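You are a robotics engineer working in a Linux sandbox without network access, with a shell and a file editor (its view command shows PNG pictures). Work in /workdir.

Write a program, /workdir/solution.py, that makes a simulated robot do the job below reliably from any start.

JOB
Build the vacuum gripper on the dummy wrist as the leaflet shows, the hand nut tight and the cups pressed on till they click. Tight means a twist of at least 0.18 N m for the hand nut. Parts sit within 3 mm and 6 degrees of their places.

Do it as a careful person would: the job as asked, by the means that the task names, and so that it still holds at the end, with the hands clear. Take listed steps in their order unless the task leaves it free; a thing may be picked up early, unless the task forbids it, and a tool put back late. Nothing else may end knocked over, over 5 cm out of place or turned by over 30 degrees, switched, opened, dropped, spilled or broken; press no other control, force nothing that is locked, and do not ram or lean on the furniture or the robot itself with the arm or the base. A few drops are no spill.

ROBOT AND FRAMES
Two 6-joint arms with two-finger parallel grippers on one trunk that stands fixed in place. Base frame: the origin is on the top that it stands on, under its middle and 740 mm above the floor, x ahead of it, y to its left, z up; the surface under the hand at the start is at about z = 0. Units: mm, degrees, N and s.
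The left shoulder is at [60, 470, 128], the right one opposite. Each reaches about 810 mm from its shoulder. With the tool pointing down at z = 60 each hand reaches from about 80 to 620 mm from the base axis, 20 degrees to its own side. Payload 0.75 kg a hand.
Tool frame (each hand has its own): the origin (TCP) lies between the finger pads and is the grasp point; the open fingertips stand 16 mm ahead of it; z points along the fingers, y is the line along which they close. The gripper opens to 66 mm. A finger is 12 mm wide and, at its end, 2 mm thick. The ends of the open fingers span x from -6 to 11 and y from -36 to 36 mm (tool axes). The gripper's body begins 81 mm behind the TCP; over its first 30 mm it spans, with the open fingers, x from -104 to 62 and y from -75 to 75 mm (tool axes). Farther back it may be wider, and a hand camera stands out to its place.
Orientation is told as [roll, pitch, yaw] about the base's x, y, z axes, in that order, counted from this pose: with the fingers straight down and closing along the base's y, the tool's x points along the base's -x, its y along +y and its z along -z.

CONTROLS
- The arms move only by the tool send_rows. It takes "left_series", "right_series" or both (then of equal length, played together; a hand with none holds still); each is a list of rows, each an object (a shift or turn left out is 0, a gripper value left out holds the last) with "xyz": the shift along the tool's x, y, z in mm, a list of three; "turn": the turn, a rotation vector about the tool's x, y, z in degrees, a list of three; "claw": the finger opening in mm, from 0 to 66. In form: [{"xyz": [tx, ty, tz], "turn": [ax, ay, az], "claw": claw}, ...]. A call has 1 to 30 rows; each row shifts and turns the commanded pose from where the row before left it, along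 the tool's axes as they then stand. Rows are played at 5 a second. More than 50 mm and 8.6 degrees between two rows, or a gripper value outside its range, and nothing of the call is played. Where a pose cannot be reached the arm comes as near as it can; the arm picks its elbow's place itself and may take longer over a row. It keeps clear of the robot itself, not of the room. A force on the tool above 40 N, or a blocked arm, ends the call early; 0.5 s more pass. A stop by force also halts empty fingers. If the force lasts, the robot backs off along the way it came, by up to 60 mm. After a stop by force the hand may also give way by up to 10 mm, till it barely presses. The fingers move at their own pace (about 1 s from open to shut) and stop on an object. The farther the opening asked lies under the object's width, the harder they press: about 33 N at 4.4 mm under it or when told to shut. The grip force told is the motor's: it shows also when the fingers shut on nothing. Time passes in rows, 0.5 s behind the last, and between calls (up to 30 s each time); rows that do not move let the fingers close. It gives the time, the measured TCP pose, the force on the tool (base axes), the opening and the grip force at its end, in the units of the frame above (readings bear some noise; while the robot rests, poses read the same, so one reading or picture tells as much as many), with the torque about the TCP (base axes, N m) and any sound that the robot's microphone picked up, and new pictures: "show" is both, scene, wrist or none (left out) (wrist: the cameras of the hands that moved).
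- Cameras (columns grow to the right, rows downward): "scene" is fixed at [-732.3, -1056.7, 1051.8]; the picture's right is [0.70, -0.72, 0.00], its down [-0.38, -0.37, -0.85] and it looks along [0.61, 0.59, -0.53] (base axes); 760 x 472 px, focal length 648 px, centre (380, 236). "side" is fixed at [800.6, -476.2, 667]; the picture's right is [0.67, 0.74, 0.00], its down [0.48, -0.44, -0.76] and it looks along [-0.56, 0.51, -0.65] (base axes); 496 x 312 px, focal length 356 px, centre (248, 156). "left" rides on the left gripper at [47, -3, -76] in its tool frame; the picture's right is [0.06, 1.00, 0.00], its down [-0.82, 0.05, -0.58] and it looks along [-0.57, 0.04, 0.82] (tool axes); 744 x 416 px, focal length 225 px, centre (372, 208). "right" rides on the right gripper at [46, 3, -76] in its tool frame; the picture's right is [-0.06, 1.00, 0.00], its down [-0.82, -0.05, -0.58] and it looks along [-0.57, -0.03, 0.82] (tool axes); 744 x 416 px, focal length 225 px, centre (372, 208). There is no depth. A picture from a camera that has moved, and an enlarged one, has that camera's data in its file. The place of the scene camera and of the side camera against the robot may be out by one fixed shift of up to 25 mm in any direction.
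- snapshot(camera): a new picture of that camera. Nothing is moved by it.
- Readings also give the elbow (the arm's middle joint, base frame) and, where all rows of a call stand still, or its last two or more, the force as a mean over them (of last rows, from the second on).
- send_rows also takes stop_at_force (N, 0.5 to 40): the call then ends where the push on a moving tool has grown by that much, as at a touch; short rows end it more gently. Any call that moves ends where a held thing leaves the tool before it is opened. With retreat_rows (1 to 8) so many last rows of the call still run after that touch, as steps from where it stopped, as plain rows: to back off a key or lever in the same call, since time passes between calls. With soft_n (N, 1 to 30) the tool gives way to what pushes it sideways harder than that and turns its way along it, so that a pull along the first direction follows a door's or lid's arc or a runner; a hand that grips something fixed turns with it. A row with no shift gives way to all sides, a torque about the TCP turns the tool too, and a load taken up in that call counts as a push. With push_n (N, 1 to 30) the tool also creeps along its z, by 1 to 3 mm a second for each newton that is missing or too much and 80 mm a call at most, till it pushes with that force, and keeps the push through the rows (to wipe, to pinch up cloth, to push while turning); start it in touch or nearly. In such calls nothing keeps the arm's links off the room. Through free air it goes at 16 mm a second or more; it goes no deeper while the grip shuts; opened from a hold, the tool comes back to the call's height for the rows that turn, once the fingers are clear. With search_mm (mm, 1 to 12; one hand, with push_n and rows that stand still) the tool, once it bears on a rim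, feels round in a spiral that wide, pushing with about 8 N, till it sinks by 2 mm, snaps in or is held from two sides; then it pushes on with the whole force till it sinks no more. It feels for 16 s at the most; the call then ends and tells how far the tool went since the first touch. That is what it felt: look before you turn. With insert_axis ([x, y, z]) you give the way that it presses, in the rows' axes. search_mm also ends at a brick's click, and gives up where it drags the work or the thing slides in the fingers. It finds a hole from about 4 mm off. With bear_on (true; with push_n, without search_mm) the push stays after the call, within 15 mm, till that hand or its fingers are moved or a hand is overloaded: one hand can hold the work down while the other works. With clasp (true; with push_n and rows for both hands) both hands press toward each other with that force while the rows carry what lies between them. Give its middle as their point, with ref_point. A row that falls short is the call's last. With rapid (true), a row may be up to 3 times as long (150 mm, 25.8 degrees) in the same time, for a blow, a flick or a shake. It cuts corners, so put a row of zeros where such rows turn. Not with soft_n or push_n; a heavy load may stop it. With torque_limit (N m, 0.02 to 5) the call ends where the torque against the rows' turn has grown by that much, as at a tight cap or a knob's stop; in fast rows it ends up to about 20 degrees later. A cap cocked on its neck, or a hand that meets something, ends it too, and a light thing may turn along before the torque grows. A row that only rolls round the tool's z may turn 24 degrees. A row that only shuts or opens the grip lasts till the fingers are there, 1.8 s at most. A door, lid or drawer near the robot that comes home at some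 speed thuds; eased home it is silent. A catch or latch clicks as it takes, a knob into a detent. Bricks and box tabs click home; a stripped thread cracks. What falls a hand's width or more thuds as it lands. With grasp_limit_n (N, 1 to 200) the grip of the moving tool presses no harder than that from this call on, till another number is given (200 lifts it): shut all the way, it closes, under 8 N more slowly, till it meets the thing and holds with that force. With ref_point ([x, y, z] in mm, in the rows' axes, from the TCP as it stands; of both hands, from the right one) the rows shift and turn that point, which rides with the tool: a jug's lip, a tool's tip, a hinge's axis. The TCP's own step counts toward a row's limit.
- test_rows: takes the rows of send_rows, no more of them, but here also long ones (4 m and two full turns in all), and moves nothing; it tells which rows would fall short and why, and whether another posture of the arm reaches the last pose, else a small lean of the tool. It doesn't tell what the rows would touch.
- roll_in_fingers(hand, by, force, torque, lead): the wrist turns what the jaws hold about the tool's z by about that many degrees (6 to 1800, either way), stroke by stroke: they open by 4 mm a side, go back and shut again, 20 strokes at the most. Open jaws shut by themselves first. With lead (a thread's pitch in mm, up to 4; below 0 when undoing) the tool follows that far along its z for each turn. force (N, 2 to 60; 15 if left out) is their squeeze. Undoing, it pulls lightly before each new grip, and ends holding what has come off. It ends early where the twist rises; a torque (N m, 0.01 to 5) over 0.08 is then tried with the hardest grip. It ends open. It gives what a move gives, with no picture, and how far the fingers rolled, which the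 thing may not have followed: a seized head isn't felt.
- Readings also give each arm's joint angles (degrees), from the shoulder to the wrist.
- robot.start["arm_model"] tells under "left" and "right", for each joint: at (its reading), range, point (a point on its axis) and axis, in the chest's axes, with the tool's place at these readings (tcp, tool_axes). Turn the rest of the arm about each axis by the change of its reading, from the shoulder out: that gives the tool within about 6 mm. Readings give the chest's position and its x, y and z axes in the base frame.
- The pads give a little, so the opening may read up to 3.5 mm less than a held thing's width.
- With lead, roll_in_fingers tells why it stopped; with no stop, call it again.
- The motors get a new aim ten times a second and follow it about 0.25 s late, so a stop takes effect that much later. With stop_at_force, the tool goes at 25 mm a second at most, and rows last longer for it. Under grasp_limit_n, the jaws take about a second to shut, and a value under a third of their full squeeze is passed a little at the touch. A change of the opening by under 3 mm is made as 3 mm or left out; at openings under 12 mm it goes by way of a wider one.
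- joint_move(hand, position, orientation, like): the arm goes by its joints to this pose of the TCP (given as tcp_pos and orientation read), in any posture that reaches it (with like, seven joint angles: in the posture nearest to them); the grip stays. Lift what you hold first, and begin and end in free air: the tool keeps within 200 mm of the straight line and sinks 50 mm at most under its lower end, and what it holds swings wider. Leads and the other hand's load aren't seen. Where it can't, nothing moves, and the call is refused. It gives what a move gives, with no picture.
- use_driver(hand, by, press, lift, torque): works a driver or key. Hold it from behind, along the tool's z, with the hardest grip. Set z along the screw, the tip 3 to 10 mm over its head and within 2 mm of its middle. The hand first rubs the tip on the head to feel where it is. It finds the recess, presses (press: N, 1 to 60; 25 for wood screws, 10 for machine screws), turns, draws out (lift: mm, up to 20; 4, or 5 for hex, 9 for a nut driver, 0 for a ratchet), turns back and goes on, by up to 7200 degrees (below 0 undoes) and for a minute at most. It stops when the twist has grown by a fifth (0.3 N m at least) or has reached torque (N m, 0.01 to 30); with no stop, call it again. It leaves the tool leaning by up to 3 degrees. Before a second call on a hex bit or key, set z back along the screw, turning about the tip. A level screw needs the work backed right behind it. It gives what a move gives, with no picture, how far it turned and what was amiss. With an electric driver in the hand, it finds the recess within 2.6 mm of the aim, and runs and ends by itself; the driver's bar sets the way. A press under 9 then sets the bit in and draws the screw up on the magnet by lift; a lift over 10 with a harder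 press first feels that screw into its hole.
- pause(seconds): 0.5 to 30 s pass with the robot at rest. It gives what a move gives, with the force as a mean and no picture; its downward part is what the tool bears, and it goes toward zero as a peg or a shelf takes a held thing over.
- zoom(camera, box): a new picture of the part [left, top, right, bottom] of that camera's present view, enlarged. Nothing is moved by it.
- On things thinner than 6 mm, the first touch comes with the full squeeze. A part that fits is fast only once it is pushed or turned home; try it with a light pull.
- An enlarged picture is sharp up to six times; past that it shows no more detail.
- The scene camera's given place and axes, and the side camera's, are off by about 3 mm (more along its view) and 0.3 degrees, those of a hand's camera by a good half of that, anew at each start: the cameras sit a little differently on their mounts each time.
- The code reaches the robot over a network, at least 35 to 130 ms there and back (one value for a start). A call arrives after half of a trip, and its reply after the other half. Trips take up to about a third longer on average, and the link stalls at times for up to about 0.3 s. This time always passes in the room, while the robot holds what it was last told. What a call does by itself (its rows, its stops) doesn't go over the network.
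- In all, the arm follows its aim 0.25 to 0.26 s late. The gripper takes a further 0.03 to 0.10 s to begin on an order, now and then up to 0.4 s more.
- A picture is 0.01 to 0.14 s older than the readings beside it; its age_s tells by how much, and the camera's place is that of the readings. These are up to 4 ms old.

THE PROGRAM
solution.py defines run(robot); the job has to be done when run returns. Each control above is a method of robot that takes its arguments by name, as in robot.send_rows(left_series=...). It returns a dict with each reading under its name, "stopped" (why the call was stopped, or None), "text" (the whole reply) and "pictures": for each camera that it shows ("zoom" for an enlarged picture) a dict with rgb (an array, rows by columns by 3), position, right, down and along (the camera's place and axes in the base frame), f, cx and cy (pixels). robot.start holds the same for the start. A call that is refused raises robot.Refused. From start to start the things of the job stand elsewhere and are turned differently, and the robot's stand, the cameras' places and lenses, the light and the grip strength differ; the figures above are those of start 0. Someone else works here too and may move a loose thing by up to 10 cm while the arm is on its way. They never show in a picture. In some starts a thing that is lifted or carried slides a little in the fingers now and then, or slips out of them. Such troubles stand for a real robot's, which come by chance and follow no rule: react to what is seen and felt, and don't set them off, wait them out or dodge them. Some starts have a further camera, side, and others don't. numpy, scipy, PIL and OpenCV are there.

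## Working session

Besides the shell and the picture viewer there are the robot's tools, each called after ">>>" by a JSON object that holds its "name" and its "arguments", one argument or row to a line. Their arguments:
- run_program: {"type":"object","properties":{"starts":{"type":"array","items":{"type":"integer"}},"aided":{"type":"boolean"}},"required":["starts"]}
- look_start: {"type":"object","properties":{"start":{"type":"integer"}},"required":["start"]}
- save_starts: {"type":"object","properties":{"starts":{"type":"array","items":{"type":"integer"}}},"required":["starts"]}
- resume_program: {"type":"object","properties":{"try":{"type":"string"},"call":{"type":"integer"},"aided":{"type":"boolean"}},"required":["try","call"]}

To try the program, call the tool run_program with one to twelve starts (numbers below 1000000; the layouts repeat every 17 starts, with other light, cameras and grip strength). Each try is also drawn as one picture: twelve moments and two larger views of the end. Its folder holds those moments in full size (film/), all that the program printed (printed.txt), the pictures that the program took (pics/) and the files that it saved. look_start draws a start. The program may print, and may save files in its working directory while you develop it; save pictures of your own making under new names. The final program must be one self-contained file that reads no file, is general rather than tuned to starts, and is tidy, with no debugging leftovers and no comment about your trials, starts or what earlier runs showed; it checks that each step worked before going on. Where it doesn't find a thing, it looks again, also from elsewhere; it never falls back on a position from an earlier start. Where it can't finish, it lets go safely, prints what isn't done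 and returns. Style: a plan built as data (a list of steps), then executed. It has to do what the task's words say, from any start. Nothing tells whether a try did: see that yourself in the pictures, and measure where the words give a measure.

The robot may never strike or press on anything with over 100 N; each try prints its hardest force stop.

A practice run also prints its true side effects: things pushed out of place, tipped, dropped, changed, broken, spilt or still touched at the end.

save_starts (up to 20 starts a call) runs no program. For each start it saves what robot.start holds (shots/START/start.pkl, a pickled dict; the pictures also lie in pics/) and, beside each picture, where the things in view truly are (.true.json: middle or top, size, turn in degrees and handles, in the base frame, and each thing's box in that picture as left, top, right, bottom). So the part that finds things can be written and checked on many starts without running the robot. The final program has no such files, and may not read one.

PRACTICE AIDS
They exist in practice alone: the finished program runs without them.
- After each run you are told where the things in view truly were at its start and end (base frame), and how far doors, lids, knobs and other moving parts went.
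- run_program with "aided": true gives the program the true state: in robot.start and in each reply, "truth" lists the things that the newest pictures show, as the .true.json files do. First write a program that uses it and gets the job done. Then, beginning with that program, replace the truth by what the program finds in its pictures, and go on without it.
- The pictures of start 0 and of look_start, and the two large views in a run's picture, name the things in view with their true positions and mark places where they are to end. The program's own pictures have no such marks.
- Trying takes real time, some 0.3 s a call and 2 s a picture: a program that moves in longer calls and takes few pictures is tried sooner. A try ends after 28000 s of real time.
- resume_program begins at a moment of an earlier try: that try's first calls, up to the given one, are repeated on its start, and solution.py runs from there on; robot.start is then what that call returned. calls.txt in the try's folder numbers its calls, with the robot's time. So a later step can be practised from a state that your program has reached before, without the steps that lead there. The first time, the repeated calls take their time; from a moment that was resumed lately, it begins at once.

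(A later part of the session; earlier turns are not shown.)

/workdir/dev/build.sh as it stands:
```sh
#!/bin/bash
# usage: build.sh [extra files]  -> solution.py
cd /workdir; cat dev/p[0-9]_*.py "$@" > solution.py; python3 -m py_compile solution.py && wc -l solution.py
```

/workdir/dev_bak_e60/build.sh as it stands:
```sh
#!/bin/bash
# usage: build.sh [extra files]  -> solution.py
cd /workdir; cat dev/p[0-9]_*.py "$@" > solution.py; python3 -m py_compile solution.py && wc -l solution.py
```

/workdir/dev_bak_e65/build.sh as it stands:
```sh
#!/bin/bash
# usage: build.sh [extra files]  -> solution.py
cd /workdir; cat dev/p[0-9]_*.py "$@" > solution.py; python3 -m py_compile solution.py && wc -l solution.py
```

>>> {"name": "run_program", "arguments": {
  "starts": [321,322,323,324,325,326,327,328,329,330,331,332],
  "aided": false
}}

```text
start 321: the program ran to its end; ended at 747 s after 506 calls; force stops 0; side effects: none; picture: runs/070_start321/film.png
truly, at the start (base frame, mm): wrist adapter middle [179.0, 100.0, 8.0], turned -179.0 degrees; vacuum manifold middle [350.0, 232.0, 11.0], turned -57.0 degrees; cup stem middle [349.0, -337.0, 26.0], turned -93.0 degrees; cup stem middle [164.0, -246.0, 26.0], turned -141.0 degrees; cup stem middle [401.0, 13.0, 26.0], turned 5.0 degrees; cup stem middle [159.0, -178.0, 7.0], turned -66.0 degrees; clamp strip middle [111.0, 227.0, 18.0], turned -87.0 degrees; hand nut middle [251.0, 79.0, 9.0], turned 120.0 degrees; suction cup middle [391.0, -108.0, 12.0], turned 0.0 degrees; suction cup middle [114.0, -272.0, 12.0], turned 175.0 degrees; suction cup middle [117.0, -42.0, 12.0], turned 120.0 degrees; suction cup middle [322.0, -250.0, 12.0], turned -49.0 degrees; leaflet middle [572.0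, 26.0, 133.0], turned -80.0 degrees; stem holder middle [229.0, -231.0, 9.0], turned -96.0 degrees; strip rest middle [111.0, 227.0, 7.0], turned -87.0 degrees
truly, at the end (base frame, mm): wrist adapter middle [255.0, -20.0, 50.0], turned 90.0 degrees; vacuum manifold middle [255.0, -20.0, 69.0], turned -89.0 degrees; cup stem middle [256.0, -67.0, 93.0], turned -59.0 degrees; cup stem middle [254.0, 27.0, 93.0], turned -127.0 degrees; cup stem middle [254.0, 67.0, 93.0], turned -14.0 degrees; cup stem middle [256.0, -107.0, 93.0], turned -30.0 degrees; clamp strip middle [255.0, -20.0, 88.0], turned -89.0 degrees; hand nut middle [255.0, -20.0, 101.0], turned 173.0 degrees; suction cup middle [254.0, 27.0, 122.0], turned 46.0 degrees; suction cup middle [256.0, -67.0, 122.0], turned 162.0 degrees; suction cup middle [254.0, 67.0, 122.0], turned 121.0 degrees; suction cup middle [256.0, -107.0, 122.0], turned -3.0 degrees; stem holder middle [229.0, -231.0, 9.0], turned -96.0 degrees; strip rest middle [110.0, 228.0, 7.0], turned -87.0 degrees
The vacuum gripper is built.

start 322: the program ran to its end; ended at 765 s after 498 calls; force stops 0; side effects: none; picture: runs/070_start322/film.png
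truly, at the start (base frame, mm): wrist adapter middle [37.0, 228.0, 8.0], turned 142.0 degrees; vacuum manifold middle [296.0, 213.0, 11.0], turned -175.0 degrees; cup stem middle [370.0, -247.0, 26.0], turned -175.0 degrees; cup stem middle [109.0, -210.0, 26.0], turned 32.0 degrees; cup stem middle [410.0, 113.0, 26.0], turned -102.0 degrees; cup stem middle [205.0, -133.0, 26.0], turned -133.0 degrees; clamp strip middle [259.0, 402.0, 18.0], turned -87.0 degrees; hand nut middle [80.0, 60.0, 9.0], turned 46.0 degrees; suction cup middle [338.0, 69.0, 12.0], turned -171.0 degrees; suction cup middle [157.0, 122.0, 12.0], turned 150.0 degrees; suction cup middle [208.0, -226.0, 12.0], turned 175.0 degrees; suction cup middle [58.0, -257.0, 12.0], turned -50.0 degrees; strip rest middle [259.0, 402.0, 7.0], turned -87.0 degrees; stem holder middle [305.0, -205.0, 9.0], turned -90.0 degrees
truly, at the end (base frame, mm): wrist adapter middle [255.0, 30.0, 50.0], turned 90.0 degrees; vacuum manifold middle [255.0, 30.0, 69.0], turned 89.0 degrees; cup stem middle [254.0, -17.0, 93.0], turned -165.0 degrees; cup stem middle [255.0, 77.0, 93.0], turned 43.0 degrees; cup stem middle [256.0, 117.0, 93.0], turned -116.0 degrees; cup stem middle [254.0, -57.0, 93.0], turned -163.0 degrees; clamp strip middle [254.0, 30.0, 88.0], turned -90.0 degrees; hand nut middle [255.0, 30.0, 101.0], turned -164.0 degrees; suction cup middle [255.0, 77.0, 122.0], turned 129.0 degrees; suction cup middle [256.0, 117.0, 122.0], turned -118.0 degrees; suction cup middle [254.0, -57.0, 122.0], turned -153.0 degrees; suction cup middle [254.0, -17.0, 122.0], turned -79.0 degrees; strip rest middle [259.0, 402.0, 7.0], turned -87.0 degrees; stem holder middle [305.0, -205.0, 9.0], turned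 -90.0 degrees
The vacuum gripper is built.

start 323: the program ran to its end; ended at 873 s after 572 calls; force stops 0; side effects: none; picture: runs/070_start323/film.png
truly, at the start (base frame, mm): wrist adapter middle [412.0, 288.0, 8.0], turned 140.0 degrees; vacuum manifold middle [181.0, 36.0, 11.0], turned -58.0 degrees; cup stem middle [300.0, 116.0, 26.0], turned 91.0 degrees; cup stem middle [419.0, -260.0, 26.0], turned 11.0 degrees; cup stem middle [460.0, 18.0, 26.0], turned 150.0 degrees; cup stem middle [419.0, -360.0, 26.0], turned 84.0 degrees; clamp strip middle [328.0, 343.0, 18.0], turned -94.0 degrees; hand nut middle [201.0, 388.0, 9.0], turned -151.0 degrees; suction cup middle [430.0, 71.0, 12.0], turned 102.0 degrees; suction cup middle [140.0, -189.0, 12.0], turned -1.0 degrees; suction cup middle [362.0, -39.0, 12.0], turned -64.0 degrees; suction cup middle [433.0, -138.0, 12.0], turned -120.0 degrees; stem holder middle [355.0, -205.0, 9.0], turned -90.0 degrees; strip rest middle [328.0, 343.0, 7.0], turned -94.0 degrees; leaflet middle [600.0, 106.0, 133.0], turned -92.0 degrees
truly, at the end (base frame, mm): wrist adapter middle [305.0, 30.0, 50.0], turned 90.0 degrees; vacuum manifold middle [305.0, 30.0, 69.0], turned -90.0 degrees; cup stem middle [305.0, 117.0, 93.0], turned 92.0 degrees; cup stem middle [305.0, 77.0, 93.0], turned 73.0 degrees; cup stem middle [305.0, -57.0, 93.0], turned 105.0 degrees; cup stem middle [305.0, -17.0, 93.0], turned 135.0 degrees; clamp strip middle [306.0, 30.0, 88.0], turned -90.0 degrees; hand nut middle [305.0, 30.0, 101.0], turned -59.0 degrees; suction cup middle [305.0, 117.0, 122.0], turned 86.0 degrees; suction cup middle [305.0, 77.0, 122.0], turned -13.0 degrees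; suction cup middle [305.0, -57.0, 122.0], turned -123.0 degrees; suction cup middle [305.0, -17.0, 122.0], turned -106.0 degrees; strip rest middle [328.0, 343.0, 7.0], turned -94.0 degrees; stem holder middle [355.0, -205.0, 9.0], turned -90.0 degrees
The vacuum gripper is built.

start 324: the program ran to its end; ended at 901 s after 572 calls; force stops 0; side effects: none; picture: runs/070_start324/film.png
truly, at the start (base frame, mm): wrist adapter middle [164.0, 85.0, 8.0], turned 65.0 degrees; vacuum manifold middle [430.0, 340.0, 11.0], turned -25.0 degrees; cup stem middle [159.0, -8.0, 26.0], turned 66.0 degrees; cup stem middle [219.0, -317.0, 26.0], turned -50.0 degrees; cup stem middle [416.0, -288.0, 26.0], turned 116.0 degrees; cup stem middle [260.0, -348.0, 26.0], turned -58.0 degrees; clamp strip middle [260.0, 257.0, 18.0], turned -93.0 degrees; hand nut middle [319.0, -119.0, 9.0], turned 153.0 degrees; suction cup middle [253.0, -172.0, 12.0], turned 145.0 degrees; suction cup middle [446.0, 59.0, 12.0], turned 28.0 degrees; suction cup middle [395.0, -61.0, 12.0], turned 108.0 degrees; suction cup middle [414.0, -117.0, 12.0], turned 171.0 degrees; strip rest middle [260.0, 257.0, 7.0], turned -93.0 degrees; stem holder middle [355.0, -255.0, 9.0], turned -90.0 degrees; leaflet middle [619.0, -11.0, 133.0], turned -86.0 degrees
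truly, at the end (base frame, mm): wrist adapter middle [305.0, -20.0, 50.0], turned 89.0 degrees; vacuum manifold middle [305.0, -20.0, 69.0], turned -91.0 degrees; cup stem middle [306.0, 67.0, 93.0], turned 75.0 degrees; cup stem middle [305.0, -67.0, 93.0], turned -48.0 degrees; cup stem middle [306.0, 27.0, 93.0], turned 134.0 degrees; cup stem middle [304.0, -107.0, 93.0], turned -2.0 degrees; clamp strip middle [306.0, -21.0, 88.0], turned -91.0 degrees; hand nut middle [305.0, -20.0, 101.0], turned -98.0 degrees; suction cup middle [304.0, -107.0, 122.0], turned 39.0 degrees; suction cup middle [306.0, 67.0, 122.0], turned 15.0 degrees; suction cup middle [305.0, -67.0, 122.0], turned 166.0 degrees; suction cup middle [306.0, 27.0, 122.0], turned 52.0 degrees; strip rest middle [260.0, 257.0, 7.0], turned -93.0 degrees; stem holder middle [355.0, -255.0, 9.0], turned -90.0 degrees
fit the stem at +47 mm: the move was stopped: stopped in row 11 (right hand): the held thing left the tool; the commanded pose is now the measured one
The vacuum gripper is built.

start 325: the program ran to its end; ended at 1280 s after 833 calls; force stops 0; side effects: none; picture: runs/070_start325/film.png
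truly, at the start (base frame, mm): wrist adapter middle [121.0, 72.0, 8.0], turned -54.0 degrees; vacuum manifold middle [356.0, 200.0, 11.0], turned 94.0 degrees; cup stem middle [351.0, -248.0, 26.0], turned -167.0 degrees; cup stem middle [341.0, -153.0, 26.0], turned 10.0 degrees; cup stem middle [236.0, -284.0, 26.0], turned 100.0 degrees; cup stem middle [293.0, -218.0, 26.0], turned -45.0 degrees; clamp strip middle [235.0, 229.0, 18.0], turned -122.0 degrees; hand nut middle [135.0, -89.0, 9.0], turned 50.0 degrees; suction cup middle [190.0, -353.0, 12.0], turned -88.0 degrees; suction cup middle [115.0, -299.0, 12.0], turned -136.0 degrees; suction cup middle [435.0, -238.0, 12.0], turned 32.0 degrees; suction cup middle [210.0, -224.0, 12.0], turned -55.0 degrees; stem holder middle [305.0, -355.0, 9.0], turned -90.0 degrees; leaflet middle [575.0, -163.0, 133.0], turned -90.0 degrees; strip rest middle [235.0, 229.0, 7.0], turned -122.0 degrees
truly, at the end (base frame, mm): wrist adapter middle [255.0, -120.0, 50.0], turned -90.0 degrees; vacuum manifold middle [255.0, -120.0, 69.0], turned -90.0 degrees; cup stem middle [255.0, -167.0, 93.0], turned -137.0 degrees; cup stem middle [255.0, -207.0, 93.0], turned 45.0 degrees; cup stem middle [254.0, -33.0, 93.0], turned 108.0 degrees; cup stem middle [254.0, -73.0, 93.0], turned -45.0 degrees; clamp strip middle [255.0, -121.0, 88.0], turned 91.0 degrees; hand nut middle [255.0, -120.0, 101.0], turned 126.0 degrees; suction cup middle [255.0, -207.0, 122.0], turned -73.0 degrees; suction cup middle [255.0, -167.0, 122.0], turned -179.0 degrees; suction cup middle [254.0, -73.0, 122.0], turned -28.0 degrees; suction cup middle [254.0, -33.0, 122.0], turned -65.0 degrees; stem holder middle [305.0, -355.0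, 9.0], turned -90.0 degrees; strip rest middle [235.0, 229.0, 7.0], turned -122.0 degrees; leaflet middle [575.0, -163.0, 133.0], turned -90.0 degrees
fit the manifold: the move was stopped: stopped in row 4 (left hand): the held thing left the tool; the commanded pose is now the measured one
fit the manifold: the move was stopped: stopped in row 8 (right hand): the held thing left the tool; the commanded pose is now the measured one
fit the manifold: no manifold is within reach
fit the manifold: the move was stopped: stopped in row 24 (right hand): the held thing left the tool; the commanded pose is now the measured one
fit the manifold: no manifold is within reach
The vacuum gripper is built.

start 326: the program ran to its end; ended at 810 s after 510 calls; force stops 0; side effects: none; picture: runs/070_start326/film.png
truly, at the start (base frame, mm): wrist adapter middle [387.0, 24.0, 8.0], turned 160.0 degrees; vacuum manifold middle [141.0, 168.0, 11.0], turned 80.0 degrees; cup stem middle [297.0, -461.0, 26.0], turned -101.0 degrees; cup stem middle [191.0, -202.0, 26.0], turned 11.0 degrees; cup stem middle [420.0, -171.0, 26.0], turned 93.0 degrees; cup stem middle [349.0, -169.0, 26.0], turned -92.0 degrees; clamp strip middle [302.0, 194.0, 18.0], turned -88.0 degrees; hand nut middle [251.0, 36.0, 9.0], turned 105.0 degrees; suction cup middle [229.0, -123.0, 12.0], turned -41.0 degrees; suction cup middle [218.0, -365.0, 12.0], turned 155.0 degrees; suction cup middle [456.0, -321.0, 12.0], turned -141.0 degrees; suction cup middle [332.0, -538.0, 12.0], turned -116.0 degrees; stem holder middle [355.0, -305.0, 9.0], turned -90.0 degrees; strip rest middle [302.0, 194.0, 7.0], turned -88.0 degrees; leaflet middle [597.0, 15.0, 133.0], turned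 -95.0 degrees
truly, at the end (base frame, mm): wrist adapter middle [305.0, -70.0, 50.0], turned 90.0 degrees; vacuum manifold middle [305.0, -70.0, 69.0], turned 91.0 degrees; cup stem middle [304.0, 17.0, 93.0], turned -44.0 degrees; cup stem middle [305.0, -117.0, 93.0], turned 16.0 degrees; cup stem middle [304.0, -23.0, 93.0], turned 107.0 degrees; cup stem middle [306.0, -157.0, 93.0], turned -34.0 degrees; clamp strip middle [305.0, -71.0, 88.0], turned -89.0 degrees; hand nut middle [305.0, -70.0, 101.0], turned 169.0 degrees; suction cup middle [306.0, -157.0, 122.0], turned -101.0 degrees; suction cup middle [305.0, -117.0, 122.0], turned -176.0 degrees; suction cup middle [304.0, -23.0, 122.0], turned -65.0 degrees; suction cup middle [304.0, 17.0, 122.0], turned -41.0 degrees; stem holder middle [355.0, -305.0, 9.0], turned -90.0 degrees; strip rest middle [301.0, 194.0, 7.0], turned -88.0 degrees
The vacuum gripper is built.

start 327: the program ran to its end; ended at 749 s after 482 calls; force stops 0; side effects: none; picture: runs/070_start327/film.png
truly, at the start (base frame, mm): wrist adapter middle [109.0, 48.0, 8.0], turned 179.0 degrees; vacuum manifold middle [383.0, 265.0, 11.0], turned 95.0 degrees; cup stem middle [224.0, -199.0, 26.0], turned 7.0 degrees; cup stem middle [459.0, -268.0, 26.0], turned 17.0 degrees; cup stem middle [439.0, -318.0, 26.0], turned 139.0 degrees; cup stem middle [411.0, -101.0, 26.0], turned -28.0 degrees; clamp strip middle [271.0, 303.0, 18.0], turned -85.0 degrees; hand nut middle [414.0, 36.0, 9.0], turned -141.0 degrees; suction cup middle [104.0, -305.0, 12.0], turned -174.0 degrees; suction cup middle [103.0, -236.0, 12.0], turned -108.0 degrees; suction cup middle [286.0, -431.0, 12.0],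 turned 2.0 degrees; suction cup middle [228.0, -430.0, 12.0], turned 158.0 degrees; stem holder middle [355.0, -305.0, 9.0], turned -90.0 degrees; strip rest middle [271.0, 303.0, 7.0], turned -85.0 degrees; leaflet middle [605.0, -41.0, 133.0], turned -88.0 degrees
truly, at the end (base frame, mm): wrist adapter middle [305.0, -70.0, 50.0], turned 90.0 degrees; vacuum manifold middle [305.0, -70.0, 69.0], turned -90.0 degrees; cup stem middle [305.0, -117.0, 93.0], turned 14.0 degrees; cup stem middle [305.0, -157.0, 93.0], turned 15.0 degrees; cup stem middle [304.0, -23.0, 93.0], turned -166.0 degrees; cup stem middle [304.0, 17.0, 93.0], turned -15.0 degrees; clamp strip middle [304.0, -71.0, 88.0], turned 90.0 degrees; hand nut middle [305.0, -70.0, 101.0], turned -79.0 degrees; suction cup middle [305.0, -157.0, 122.0], turned 172.0 degrees; suction cup middle [304.0, -23.0, 122.0], turned -92.0 degrees; suction cup middle [304.0, 17.0, 122.0], turned 49.0 degrees; suction cup middle [305.0, -117.0, 122.0], turned 173.0 degrees; strip rest middle [271.0, 303.0, 7.0], turned -86.0 degrees; stem holder middle [355.0, -305.0, 9.0], turned -90.0 degrees
fit the adapter: the adapter is no longer where it was
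The vacuum gripper is built.

start 328: the program ran to its end; ended at 743 s after 494 calls; force stops 0; side effects: none; picture: runs/070_start328/film.png
truly, at the start (base frame, mm): wrist adapter middle [281.0, 91.0, 8.0], turned -130.0 degrees; vacuum manifold middle [415.0, 215.0, 11.0], turned -173.0 degrees; cup stem middle [364.0, -239.0, 26.0], turned 131.0 degrees; cup stem middle [373.0, -173.0, 26.0], turned -24.0 degrees; cup stem middle [217.0, -397.0, 26.0], turned -146.0 degrees; cup stem middle [242.0, -236.0, 26.0], turned -59.0 degrees; clamp strip middle [215.0, 268.0, 18.0], turned -78.0 degrees; hand nut middle [278.0, -177.0, 9.0], turned 131.0 degrees; suction cup middle [378.0, 1.0, 12.0], turned -52.0 degrees; suction cup middle [396.0, -374.0, 12.0], turned -140.0 degrees; suction cup middle [85.0, -214.0, 12.0], turned 32.0 degrees; suction cup middle [384.0, -113.0, 12.0], turned 74.0 degrees; stem holder middle [305.0, -305.0, 9.0], turned -90.0 degrees; leaflet middle [564.0, -157.0, 133.0], turned -86.0 degrees; strip rest middle [215.0, 268.0, 7.0], turned -78.0 degrees
truly, at the end (base frame, mm): wrist adapter middle [255.0, -70.0, 50.0], turned 90.0 degrees; vacuum manifold middle [255.0, -70.0, 69.0], turned -89.0 degrees; cup stem middle [256.0, -117.0, 93.0], turned 165.0 degrees; cup stem middle [254.0, 17.0, 93.0], turned 16.0 degrees; cup stem middle [257.0, -157.0, 93.0], turned -147.0 degrees; cup stem middle [255.0, -23.0, 93.0], turned -44.0 degrees; clamp strip middle [256.0, -71.0, 88.0], turned -89.0 degrees; hand nut middle [255.0, -70.0, 101.0], turned -95.0 degrees; suction cup middle [257.0, -157.0, 122.0], turned -21.0 degrees; suction cup middle [255.0, -23.0, 122.0], turned -64.0 degrees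; suction cup middle [256.0, -117.0, 122.0], turned 18.0 degrees; suction cup middle [254.0, 17.0, 122.0], turned 93.0 degrees; stem holder middle [305.0, -305.0, 9.0], turned -90.0 degrees; strip rest middle [216.0, 268.0, 7.0], turned -78.0 degrees; leaflet middle [564.0, -157.0, 133.0], turned -86.0 degrees
fit the clamp strip: the move was stopped: stopped in row 1 (left hand): the held thing left the tool; the commanded pose is now the measured one
The vacuum gripper is built.

start 329: the program ran to its end; ended at 839 s after 570 calls; force stops 0; side effects: none; picture: runs/070_start329/film.png
truly, at the start (base frame, mm): wrist adapter middle [393.0, -172.0, 8.0], turned -69.0 degrees; vacuum manifold middle [322.0, 44.0, 11.0], turned -74.0 degrees; cup stem middle [95.0, -229.0, 26.0], turned 163.0 degrees; cup stem middle [155.0, -176.0, 26.0], turned -22.0 degrees; cup stem middle [229.0, -483.0, 26.0], turned 57.0 degrees; cup stem middle [226.0, -411.0, 26.0], turned 157.0 degrees; clamp strip middle [203.0, 238.0, 18.0], turned -80.0 degrees; hand nut middle [94.0, 210.0, 9.0], turned 48.0 degrees; suction cup middle [391.0, -292.0, 12.0], turned 90.0 degrees; suction cup middle [228.0, -363.0, 12.0], turned -5.0 degrees; suction cup middle [113.0, -107.0, 12.0], turned -12.0 degrees; suction cup middle [221.0, -226.0, 12.0], turned 144.0 degrees; stem holder middle [305.0, -355.0, 9.0], turned -90.0 degrees; leaflet middle [572.0, -163.0, 133.0], turned -96.0 degrees; strip rest middle [203.0, 238.0, 7.0], turned -80.0 degrees
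truly, at the end (base frame, mm): wrist adapter middle [255.0, -120.0, 50.0], turned -90.0 degrees; vacuum manifold middle [255.0, -120.0, 69.0], turned 89.0 degrees; cup stem middle [255.0, -73.0, 93.0], turned 151.0 degrees; cup stem middle [256.0, -33.0, 93.0], turned -55.0 degrees; cup stem middle [253.0, -207.0, 93.0], turned 74.0 degrees; cup stem middle [254.0, -167.0, 93.0], turned -136.0 degrees; clamp strip middle [254.0, -121.0, 88.0], turned 89.0 degrees; hand nut middle [255.0, -120.0, 101.0], turned 159.0 degrees; suction cup middle [254.0, -167.0, 122.0], turned 105.0 degrees; suction cup middle [256.0, -33.0, 122.0], turned 24.0 degrees; suction cup middle [255.0, -73.0, 122.0], turned 3.0 degrees; suction cup middle [253.0, -207.0, 122.0], turned 162.0 degrees; stem holder middle [305.0, -355.0, 9.0], turned -90.0 degrees; strip rest middle [203.0, 239.0, 7.0], turned -80.0 degrees; leaflet middle [572.0, -163.0, 133.0], turned -96.0 degrees
fit the manifold: the manifold is no longer where it was
The vacuum gripper is built.

start 330: the program ran to its end; ended at 751 s after 502 calls; force stops 0; side effects: none; picture: runs/070_start330/film.png
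truly, at the start (base frame, mm): wrist adapter middle [145.0, 56.0, 8.0], turned -27.0 degrees; vacuum manifold middle [434.0, 298.0, 11.0], turned -44.0 degrees; cup stem middle [342.0, -5.0, 26.0], turned 90.0 degrees; cup stem middle [147.0, -58.0, 26.0], turned -47.0 degrees; cup stem middle [113.0, -340.0, 26.0], turned -161.0 degrees; cup stem middle [85.0, -91.0, 26.0], turned 75.0 degrees; clamp strip middle [208.0, 279.0, 18.0], turned -79.0 degrees; hand nut middle [235.0, 137.0, 9.0], turned -102.0 degrees; suction cup middle [399.0, -20.0, 12.0], turned -152.0 degrees; suction cup middle [382.0, -226.0, 12.0], turned -109.0 degrees; suction cup middle [399.0, -398.0, 12.0], turned -22.0 degrees; suction cup middle [219.0, -287.0, 12.0], turned 117.0 degrees; stem holder middle [305.0, -305.0, 9.0], turned -90.0 degrees; strip rest middle [208.0, 279.0, 7.0], turned -79.0 degrees; leaflet middle [561.0, -50.0, 133.0], turned -97.0 degrees
truly, at the end (base frame, mm): wrist adapter middle [255.0, -70.0, 50.0], turned -91.0 degrees; vacuum manifold middle [255.0, -70.0, 69.0], turned -90.0 degrees; cup stem middle [254.0, -117.0, 93.0], turned 105.0 degrees; cup stem middle [255.0, 17.0, 93.0], turned -75.0 degrees; cup stem middle [254.0, -157.0, 93.0], turned -178.0 degrees; cup stem middle [255.0, -23.0, 93.0], turned 45.0 degrees; clamp strip middle [254.0, -70.0, 88.0], turned 90.0 degrees; hand nut middle [255.0, -70.0, 101.0], turned -44.0 degrees; suction cup middle [254.0, -157.0, 122.0], turned -106.0 degrees; suction cup middle [254.0, -117.0, 122.0], turned -94.0 degrees; suction cup middle [255.0, -23.0, 122.0], turned 54.0 degrees; suction cup middle [255.0, 17.0, 122.0], turned 132.0 degrees; stem holder middle [305.0, -305.0, 9.0], turned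 -90.0 degrees; strip rest middle [208.0, 279.0, 7.0], turned -79.0 degrees
fit the adapter: the adapter is no longer where it was
The vacuum gripper is built.

start 331: the program ran to its end; ended at 990 s after 632 calls; force stops 0; side effects: none; picture: runs/070_start331/film.png
truly, at the start (base frame, mm): wrist adapter middle [393.0, 96.0, 8.0], turned 96.0 degrees; vacuum manifold middle [442.0, 294.0, 11.0], turned -97.0 degrees; cup stem middle [318.0, 137.0, 26.0], turned 136.0 degrees; cup stem middle [295.0, -259.0, 26.0], turned -90.0 degrees; cup stem middle [469.0, 24.0, 26.0], turned -24.0 degrees; cup stem middle [199.0, -106.0, 26.0], turned 62.0 degrees; clamp strip middle [139.0, 240.0, 18.0], turned -65.0 degrees; hand nut middle [356.0, -96.0, 9.0], turned -99.0 degrees; suction cup middle [202.0, -318.0, 12.0], turned -87.0 degrees; suction cup middle [331.0, -425.0, 12.0], turned -117.0 degrees; suction cup middle [198.0, -448.0, 12.0], turned -34.0 degrees; suction cup middle [286.0, -123.0, 12.0], turned -103.0 degrees; stem holder middle [355.0, -255.0, 9.0], turned -90.0 degrees; strip rest middle [139.0, 240.0, 7.0], turned -65.0 degrees; leaflet middle [622.0, -37.0, 133.0], turned -82.0 degrees
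truly, at the end (base frame, mm): wrist adapter middle [305.0, -20.0, 50.0], turned -90.0 degrees; vacuum manifold middle [305.0, -20.0, 69.0], turned -89.0 degrees; cup stem middle [304.0, 67.0, 93.0], turned 106.0 degrees; cup stem middle [305.0, 27.0, 93.0], turned -74.0 degrees; cup stem middle [306.0, -107.0, 93.0], turned -25.0 degrees; cup stem middle [306.0, -67.0, 93.0], turned 46.0 degrees; clamp strip middle [305.0, -21.0, 88.0], turned -89.0 degrees; hand nut middle [305.0, -20.0, 101.0], turned 137.0 degrees; suction cup middle [304.0, 67.0, 122.0], turned -42.0 degrees; suction cup middle [305.0, 27.0, 122.0], turned 145.0 degrees; suction cup middle [306.0, -107.0, 122.0], turned 36.0 degrees; suction cup middle [306.0, -67.0, 122.0], turned -112.0 degrees; stem holder middle [355.0, -255.0, 9.0], turned -90.0 degrees; strip rest middle [139.0, 240.0, 7.0], turned -65.0 degrees
fit the adapter: the move was stopped: stopped in row 5 (left hand): the held thing left the tool; the commanded pose is now the measured one
fit the stem at +47 mm: the arm fell short of a pose
fit the cup at -87 mm: the cup has shifted in the fingers
The vacuum gripper is built.

start 332: the program ran to its end; ended at 805 s after 532 calls; force stops 0; side effects: none; picture: runs/070_start332/film.png
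truly, at the start (base frame, mm): wrist adapter middle [102.0, 24.0, 8.0], turned -162.0 degrees; vacuum manifold middle [323.0, 257.0, 11.0], turned -100.0 degrees; cup stem middle [283.0, -78.0, 26.0], turned -34.0 degrees; cup stem middle [368.0, -298.0, 26.0], turned -45.0 degrees; cup stem middle [166.0, 124.0, 26.0], turned 25.0 degrees; cup stem middle [125.0, -264.0, 26.0], turned -23.0 degrees; clamp strip middle [164.0, 263.0, 18.0], turned -56.0 degrees; hand nut middle [369.0, 95.0, 9.0], turned 14.0 degrees; suction cup middle [220.0, -208.0, 12.0], turned -27.0 degrees; suction cup middle [361.0, 27.0, 12.0], turned -103.0 degrees; suction cup middle [391.0, -37.0, 12.0], turned -145.0 degrees; suction cup middle [386.0, -386.0, 12.0], turned -65.0 degrees; stem holder middle [305.0, -205.0, 9.0], turned -90.0 degrees; strip rest middle [164.0, 263.0, 7.0], turned -56.0 degrees; leaflet middle [580.0, 29.0, 133.0], turned -103.0 degrees
truly, at the end (base frame, mm): wrist adapter middle [255.0, 30.0, 50.0], turned 90.0 degrees; vacuum manifold middle [255.0, 30.0, 69.0], turned -90.0 degrees; cup stem middle [255.0, 77.0, 93.0], turned -13.0 degrees; cup stem middle [255.0, -16.0, 93.0], turned -15.0 degrees; cup stem middle [255.0, 117.0, 93.0], turned 45.0 degrees; cup stem middle [255.0, -57.0, 93.0], turned -45.0 degrees; clamp strip middle [254.0, 31.0, 88.0], turned -90.0 degrees; hand nut middle [255.0, 30.0, 101.0], turned 121.0 degrees; suction cup middle [255.0, 77.0, 122.0], turned -28.0 degrees; suction cup middle [255.0, 117.0, 122.0], turned -117.0 degrees; suction cup middle [255.0, -57.0, 122.0], turned -114.0 degrees; suction cup middle [255.0, -16.0, 122.0], turned -19.0 degrees; strip rest middle [164.0, 263.0, 7.0], turned -56.0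 degrees; stem holder middle [305.0, -205.0, 9.0], turned -90.0 degrees
The vacuum gripper is built.
```

```bash
cd /workdir; ls runs/070_start325 runs/070_start325/film; head -5 runs/070_start325/calls.txt | cut -c1-400; echo; grep -c . runs/070_start325/calls.txt; grep -n -i -E "heard|click|thud" runs/070_start325/calls.txt | head -20 | cut -c1-300; cat runs/070_start325/printed.txt; cat runs/070_start331/printed.txt
```

```text
runs/070_start325:
calls.txt
film
film.png
pics
printed.txt
solution.py

runs/070_start325/film:
00_0s.png
01_46s.png
02_88s.png
03_134s.png
04_201s.png
05_312s.png
06_395s.png
07_552s.png
08_762s.png
09_940s.png
10_1099s.png
11_1280s.png
1 2.6 s send_rows
2 3.4 s joint_move
3 7.2 s send_rows
4 7.9 s joint_move
5 10.7 s send_rows

833
fit the manifold: the move was stopped: stopped in row 4 (left hand): the held thing left the tool; the commanded pose is now the measured one
fit the manifold: the move was stopped: stopped in row 8 (right hand): the held thing left the tool; the commanded pose is now the measured one
fit the manifold: no manifold is within reach
fit the manifold: the move was stopped: stopped in row 24 (right hand): the held thing left the tool; the commanded pose is now the measured one
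fit the manifold: no manifold is within reach
The vacuum gripper is built.
fit the adapter: the move was stopped: stopped in row 5 (left hand): the held thing left the tool; the commanded pose is now the measured one
fit the stem at +47 mm: the arm fell short of a pose
fit the cup at -87 mm: the cup has shifted in the fingers
The vacuum gripper is built.
```

View /workdir/runs/070_start325/film.png

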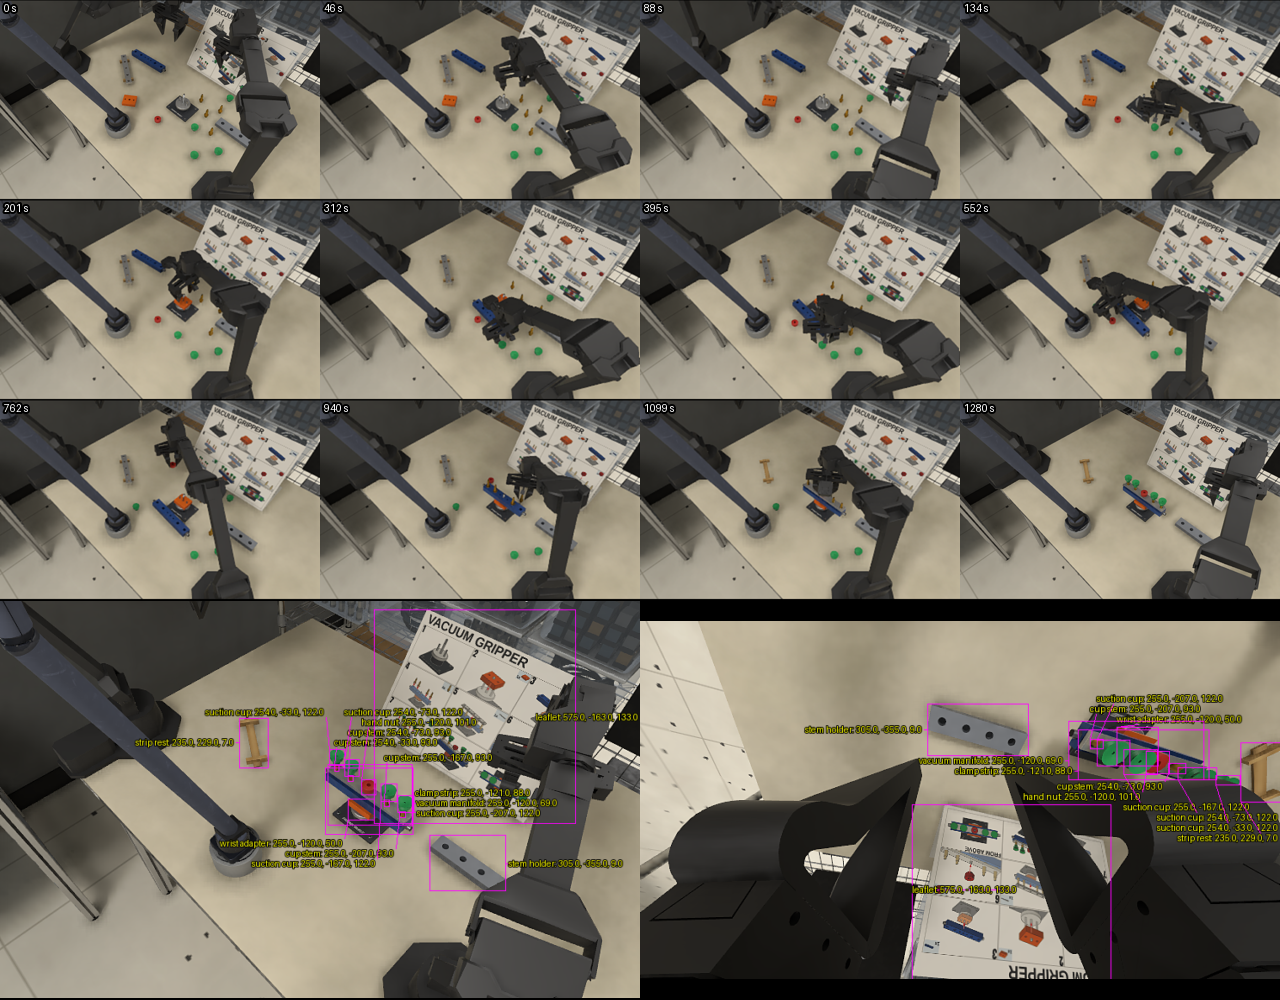

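View /workdir/runs/070_start331/film.png

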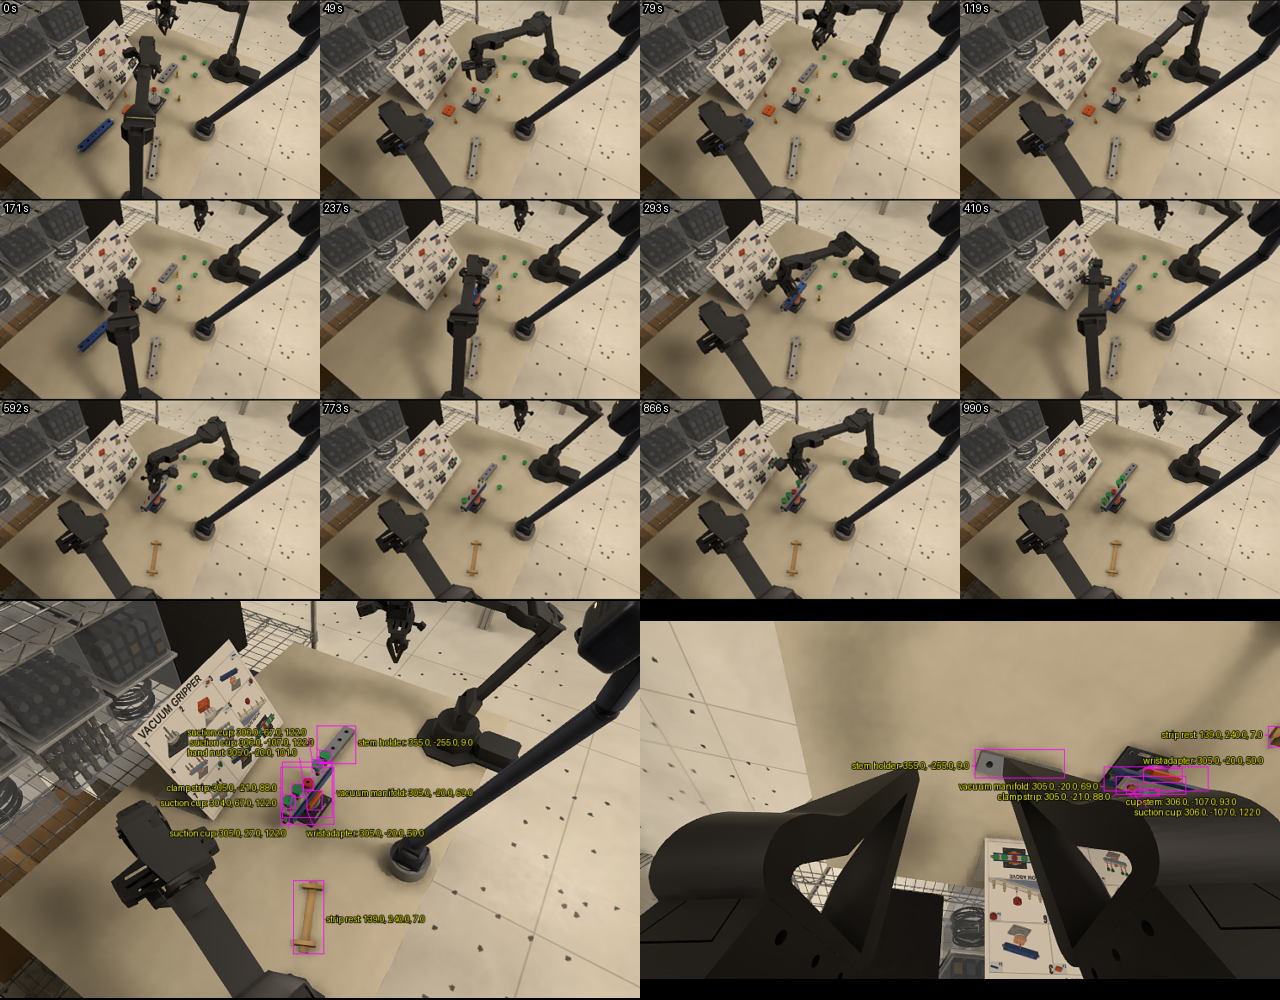

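```bash
cd /workdir; cat dev/dbg.py; grep -h -o -i -E "heard[^|]{0,80}" runs/069_start3*/log.txt | sort | uniq -c | sort -rn | head; dev/build.sh dev/dbg.py
```

```text
# ---- development only
import pickle,time,traceback,os
np.set_printoptions(precision=2,suppress=True,linewidth=200)
_LOG=open('log.txt','w',buffering=1); VIEWS=[]; CALLS=[0]
def note(*a): _LOG.write(' '.join(map(str,(f'[{CALLS[0]}]',)+a))+'\n')
class Counting:
    def __init__(s,robot,n=0): s._r=robot; s.start=robot.start; s.Refused=robot.Refused; CALLS[0]=n
    def __getattr__(s,name):
        f=getattr(s._r,name)
        def g(**k):
            r=f(**k); CALLS[0]+=1
            if name not in('zoom','snapshot'):
                extra=[l for l in r.get('text','').split('\n') if l and not l.startswith(('left','right','chest','time','truth','picture','stops so far'))]
                extra+=[f'{a}: {b}' for a,b in r.items() if not a.startswith(('left','right','chest','time','truth','picture','text','stopped','stops so far')) and not any(l.startswith(a) for l in extra)]
                if extra or name not in('send_rows','joint_move') or (len(k)>1 and name!='joint_move'):
                    note('  ',name,{a:b for a,b in k.items() if 'series' not in a and a not in('position','orientation','insert_axis')},'t',r.get('time'),' / '.join(extra).replace('; the commanded pose is now the measured one',' [cmd=meas]'))
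            return r
        return g
def xyz(X): return '(%.1f %.1f %.1f | %.1f tilt %.1f)'%(*X[:3,3],yaw_of(X),angle_between(X[:3,2],UP))
_look=Arm.look
def look(s,*a,**k):
    v=_look(s,*a,**k); v.n=CALLS[0]
    VIEWS.append(dict(n=CALLS[0],h=s.side,q=v.q,jpg=cv2.imencode('.webp',v.rgb,[cv2.IMWRITE_WEBP_QUALITY,101])[1],f=v.f,centre=v.centre,T=v.T,tool=s.T,gap=s.gap,fits=[])); v.rec=VIEWS[-1]
    return v
Arm.look=look
_locate=locate
def shape_name(sh):
    for k in KINDS+(WRIST,):
        if k.shape is sh or k.shape is getattr(sh,'shape',0): return k.name
    return 'leaflet' if sh is globals().get('LEAFLET') else 'build'
def locate(view,shape,guesses,*a,**k):
    f=_locate(view,shape,guesses,*a,**k); d=twist(inv(guesses[0])@f.X)
    note('   fit',shape_name(shape),'score %.2f n %d'%(f.score,f.count),xyz(f.X),'moved',d.round(1),'sd',None if f.covariance is None else np.sqrt(np.diag(f.covariance)).round(2))
    if hasattr(view,'rec'):
        others=a[2] if len(a)>2 else k.get('others',())
        view.rec['fits'].append((shape_name(shape),f.score,inv(view.T)@f.X,seen_edges(view,shape,f.X,others,shape.step)[1].astype(np.float32)))
    return f
_observe=Reckoning.observe
def observe(s,arm,view,shape,fit,level=None):
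    b=arm.T; ok=_observe(s,arm,view,shape,fit,level)
    note('   obs',arm.side,'ok' if ok else 'REJECTED','tool moved',(arm.T-b)[:3,3].round(1),'dq',s.offsets(arm.side).round(1),'cam',s.mount_shift(arm.side)[:3,3].round(1),'wrist',s.x[30:].round(1))
    return ok
Reckoning.observe=observe
def finish(robot):
    pickle.dump((robot.start.get('truth'),VIEWS),open('views.pkl','wb')); pickle.dump(FOLLOWS,open('follows.pkl','wb'))
BYNAME={k.name:k for k in KINDS+(REST,)}
def save(job,name):
    st=dict(n=CALLS[0],K=dict(job.reckoning.__dict__),things=[(t.kind.name,t.X) for t in job.things],mounted=[(k.name,x) for k,x in job.mounted],
      job={k:v for k,v in job.__dict__.items() if k not in('robot','reckoning','arms','things','mounted','busy')},busy=job.busy and job.busy.side,
      arms=[({k:v for k,v in a.__dict__.items() if k not in('robot','reckoning','held','reply','picture','rest','sink')},a.held and (a.held.kind.name,a.held.X)) for a in job.arms])
    pickle.dump(st,open(f'state_{name}.pkl','wb')); note('STATE',name)
def restore(robot,st):
    job=Job.__new__(Job); job.robot=robot; job.reckoning=Reckoning(); job.reckoning.__dict__.update(st['K']); job.__dict__.update(st['job'])
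    job.things=[Thing(BYNAME[k],X) for k,X in st['things']]; job.mounted=[(BYNAME[m[0]],m[1]) for m in st['mounted']]; job.arms=[]
    for d,held in st['arms']:
        a=Arm.__new__(Arm); a.__dict__.update(d); a.robot,a.reckoning,a.held=robot,job.reckoning,held and Thing(BYNAME[held[0]],held[1]); job.arms.append(a); a.reply=robot.start
    job.busy=next((a for a in job.arms if a.side==st['busy']),None); CALLS[0]=st['n']
    return job
def where(arm,goal,frame,tag=''):
    A,B=goal@frame,arm.T@frame; d=np.r_[(B-A)[:3,3],rotvec(B[:3,:3]@A[:3,:3].T)]
    note('  ',tag,'off',d.round(2),'F',arm.force.round(1),'lag',(arm.q-arm.aim).round(2),'gap',arm.gap)
_take=Job.take
def take(s,m):
    note('TAKE',m.thing.kind.name,m.arm.side,'slant %.0f %.0f'%(180-tilt_of(m.pick),180-tilt_of(m.place)),'cost %.1f room %.1f'%(m.cost,m.room),xyz(m.thing.X),'q',inverse(m.arm.side,m.pick).round(0),inverse(m.arm.side,m.place).round(0)); _take(s,m); note('   gap',m.arm.gap)
Job.take=take
_plan_draw=Job.plan_draw
def plan_draw(s,t):
    p=_plan_draw(s,t); note('DRAW',t.kind.name,xyz(t.X),p and (p[0].side,p[1][:3,3].round(),'slant %.0f'%(180-tilt_of(p[1])),inverse(p[0].side,p[1]).round(),round(p[2]),p[3].round())); return p
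Job.plan_draw=plan_draw
_leave=Job.leave
def leave(s,arm,*a):
    note('   leave gap',arm.gap,'F',arm.force); _leave(s,arm,*a)
Job.leave=leave
_settle=Arm.settle
def settle(s,goal,frame,*a,**k):
    n=CALLS[0]; r=_settle(s,goal,frame,*a,**k); where(s,goal,frame,'settled in %d'%(CALLS[0]-n)); return r
Arm.settle=settle
_press=Arm.press
def press(s,*a,**k):
    F=s.in_hand if s.held else shift(0,0,FINGERTIP); T=s.T; rest=s.rest; seen=[]
    def r(): seen.append((s.T,s.force)); rest()
    s.rest=r
    try: _press(s,*a,**k)
    finally: del s.rest
    U,f=seen[0]; note('   pressed',((U@F)-(T@F))[:3,3].round(1),'at',xyz(U@F),'F',f,'gap',s.gap,'rest',((s.T@F)-(U@F))[:3,3].round(1),s.force)
Arm.press=press
FOLLOWS=[]
_follow=Arm.follow
def follow(s,readings,pace=1.0,free=True,**k):
    import sys
    rec=dict(n=CALLS[0],side=s.side,q0=s.q,aim0=s.aim,path=np.array(readings),lag=s.sag.copy(),free=free,held=s.held and s.held.kind.name,by=sys._getframe(1).f_code.co_name)
    _follow(s,readings,pace,free,**k); rec.update(q=s.q,aim=s.aim,F=s.force); FOLLOWS.append(rec)
Arm.follow=follow
_lower=Arm.lower
def lower(s,goal,*a,**kk):
    F=s.in_hand if s.held else shift(0,0,FINGERTIP); seq=[]; sink=s.sink
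    def k(*b,**c): sink(*b,**c); d=((s.T-goal)@F)[:3,3]; seq.append('%.0f(%.1f,%.1f)'%(d[2],d[0],d[1]))
    s.sink=k
    try: _lower(s,goal,*a,**kk)
    finally: del s.sink
    note('   lowered',' '.join(seq),'F',s.force,'tilt %.1f'%tilt_of(s.T@F))
Arm.lower=lower
_bear=Arm.bear
def bear(s,T,F,force):
    _bear(s,T,F,force); where(s,T,F,'bear %d'%force)
Arm.bear=bear
_roll=Arm.roll
def roll(s,*a,**k):
    r=_roll(s,*a,**k); note('   roll q6 %.0f'%s.q[5],r,'tw %.2f'%s.twisting(),xyz(s.T@shift(0,0,FINGERTIP)@turn(x=180)),'gap',s.gap); return r
Arm.roll=roll
_carry_out=carry_out
def carry_out(job,step,*a):
    save(job,step.name.replace('fit the ','').replace(' mm','').replace(' at ','').replace(' ','_')); return _carry_out(job,step,*a)
_print=print
def print(*a): note('PRINT',*a); _print(f'[{CALLS[0]}]',*a)
_run=run
def run(robot):
    robot=Counting(robot)
    try: _run(robot)
    except Exception as e: note(traceback.format_exc()); print('EXC',repr(e))
    finish(robot)
def run_from(robot,path,first):
    robot=Counting(robot); job=restore(robot,pickle.load(open('/workdir/runs/'+path,'rb')))
    try:
        for step in PLAN[next(i for i,s in enumerate(PLAN) if first in s.name):]:
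            if not carry_out(job,step): break
    except Exception as e: note(traceback.format_exc()); print('EXC',repr(e))
    finish(robot)
     47 heard: snap
      1 heard: thud / stopped in row 5 (left hand): the held thing left the tool [cmd=meas]
      1 heard: snap / stopped in row 3 (right hand): it sank and bears again, or is held from
2088 solution.py
```

>>> {"name": "run_program", "arguments": {
  "starts": [325],
  "aided": false
}}

```text
start 325: the program ran to its end; ended at 760 s after 517 calls; force stops 0; side effects: none; picture: runs/071_start325/film.png
truly, at the start (base frame, mm): wrist adapter middle [121.0, 72.0, 8.0], turned -54.0 degrees; vacuum manifold middle [356.0, 200.0, 11.0], turned 94.0 degrees; cup stem middle [351.0, -248.0, 26.0], turned -167.0 degrees; cup stem middle [341.0, -153.0, 26.0], turned 10.0 degrees; cup stem middle [236.0, -284.0, 26.0], turned 100.0 degrees; cup stem middle [293.0, -218.0, 26.0], turned -45.0 degrees; clamp strip middle [235.0, 229.0, 18.0], turned -122.0 degrees; hand nut middle [135.0, -89.0, 9.0], turned 50.0 degrees; suction cup middle [190.0, -353.0, 12.0], turned -88.0 degrees; suction cup middle [115.0, -299.0, 12.0], turned -136.0 degrees; suction cup middle [435.0, -238.0, 12.0], turned 32.0 degrees; suction cup middle [210.0, -224.0, 12.0], turned -55.0 degrees; stem holder middle [305.0, -355.0, 9.0], turned -90.0 degrees; leaflet middle [575.0, -163.0, 133.0], turned -90.0 degrees; strip rest middle [235.0, 229.0, 7.0], turned -122.0 degrees
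truly, at the end (base frame, mm): wrist adapter middle [255.0, -120.0, 50.0], turned -90.0 degrees; vacuum manifold middle [255.0, -120.0, 69.0], turned -90.0 degrees; cup stem middle [255.0, -167.0, 93.0], turned -135.0 degrees; cup stem middle [255.0, -207.0, 93.0], turned 44.0 degrees; cup stem middle [255.0, -33.0, 93.0], turned 105.0 degrees; cup stem middle [255.0, -73.0, 93.0], turned -46.0 degrees; clamp strip middle [255.0, -121.0, 88.0], turned 90.0 degrees; hand nut middle [255.0, -120.0, 101.0], turned 168.0 degrees; suction cup middle [255.0, -167.0, 122.0], turned -105.0 degrees; suction cup middle [255.0, -73.0, 122.0], turned -150.0 degrees; suction cup middle [255.0, -33.0, 122.0], turned -60.0 degrees; suction cup middle [255.0, -207.0, 122.0], turned -57.0 degrees; stem holder middle [305.0, -355.0, 9.0], turned -90.0 degrees; strip rest middle [235.0, 229.0, 7.0], turned -122.0 degrees; leaflet middle [575.0, -163.0, 133.0], turned -90.0 degrees
[384] fit the cup at +87 mm: the cup is no longer where it was
[517] The vacuum gripper is built.
```

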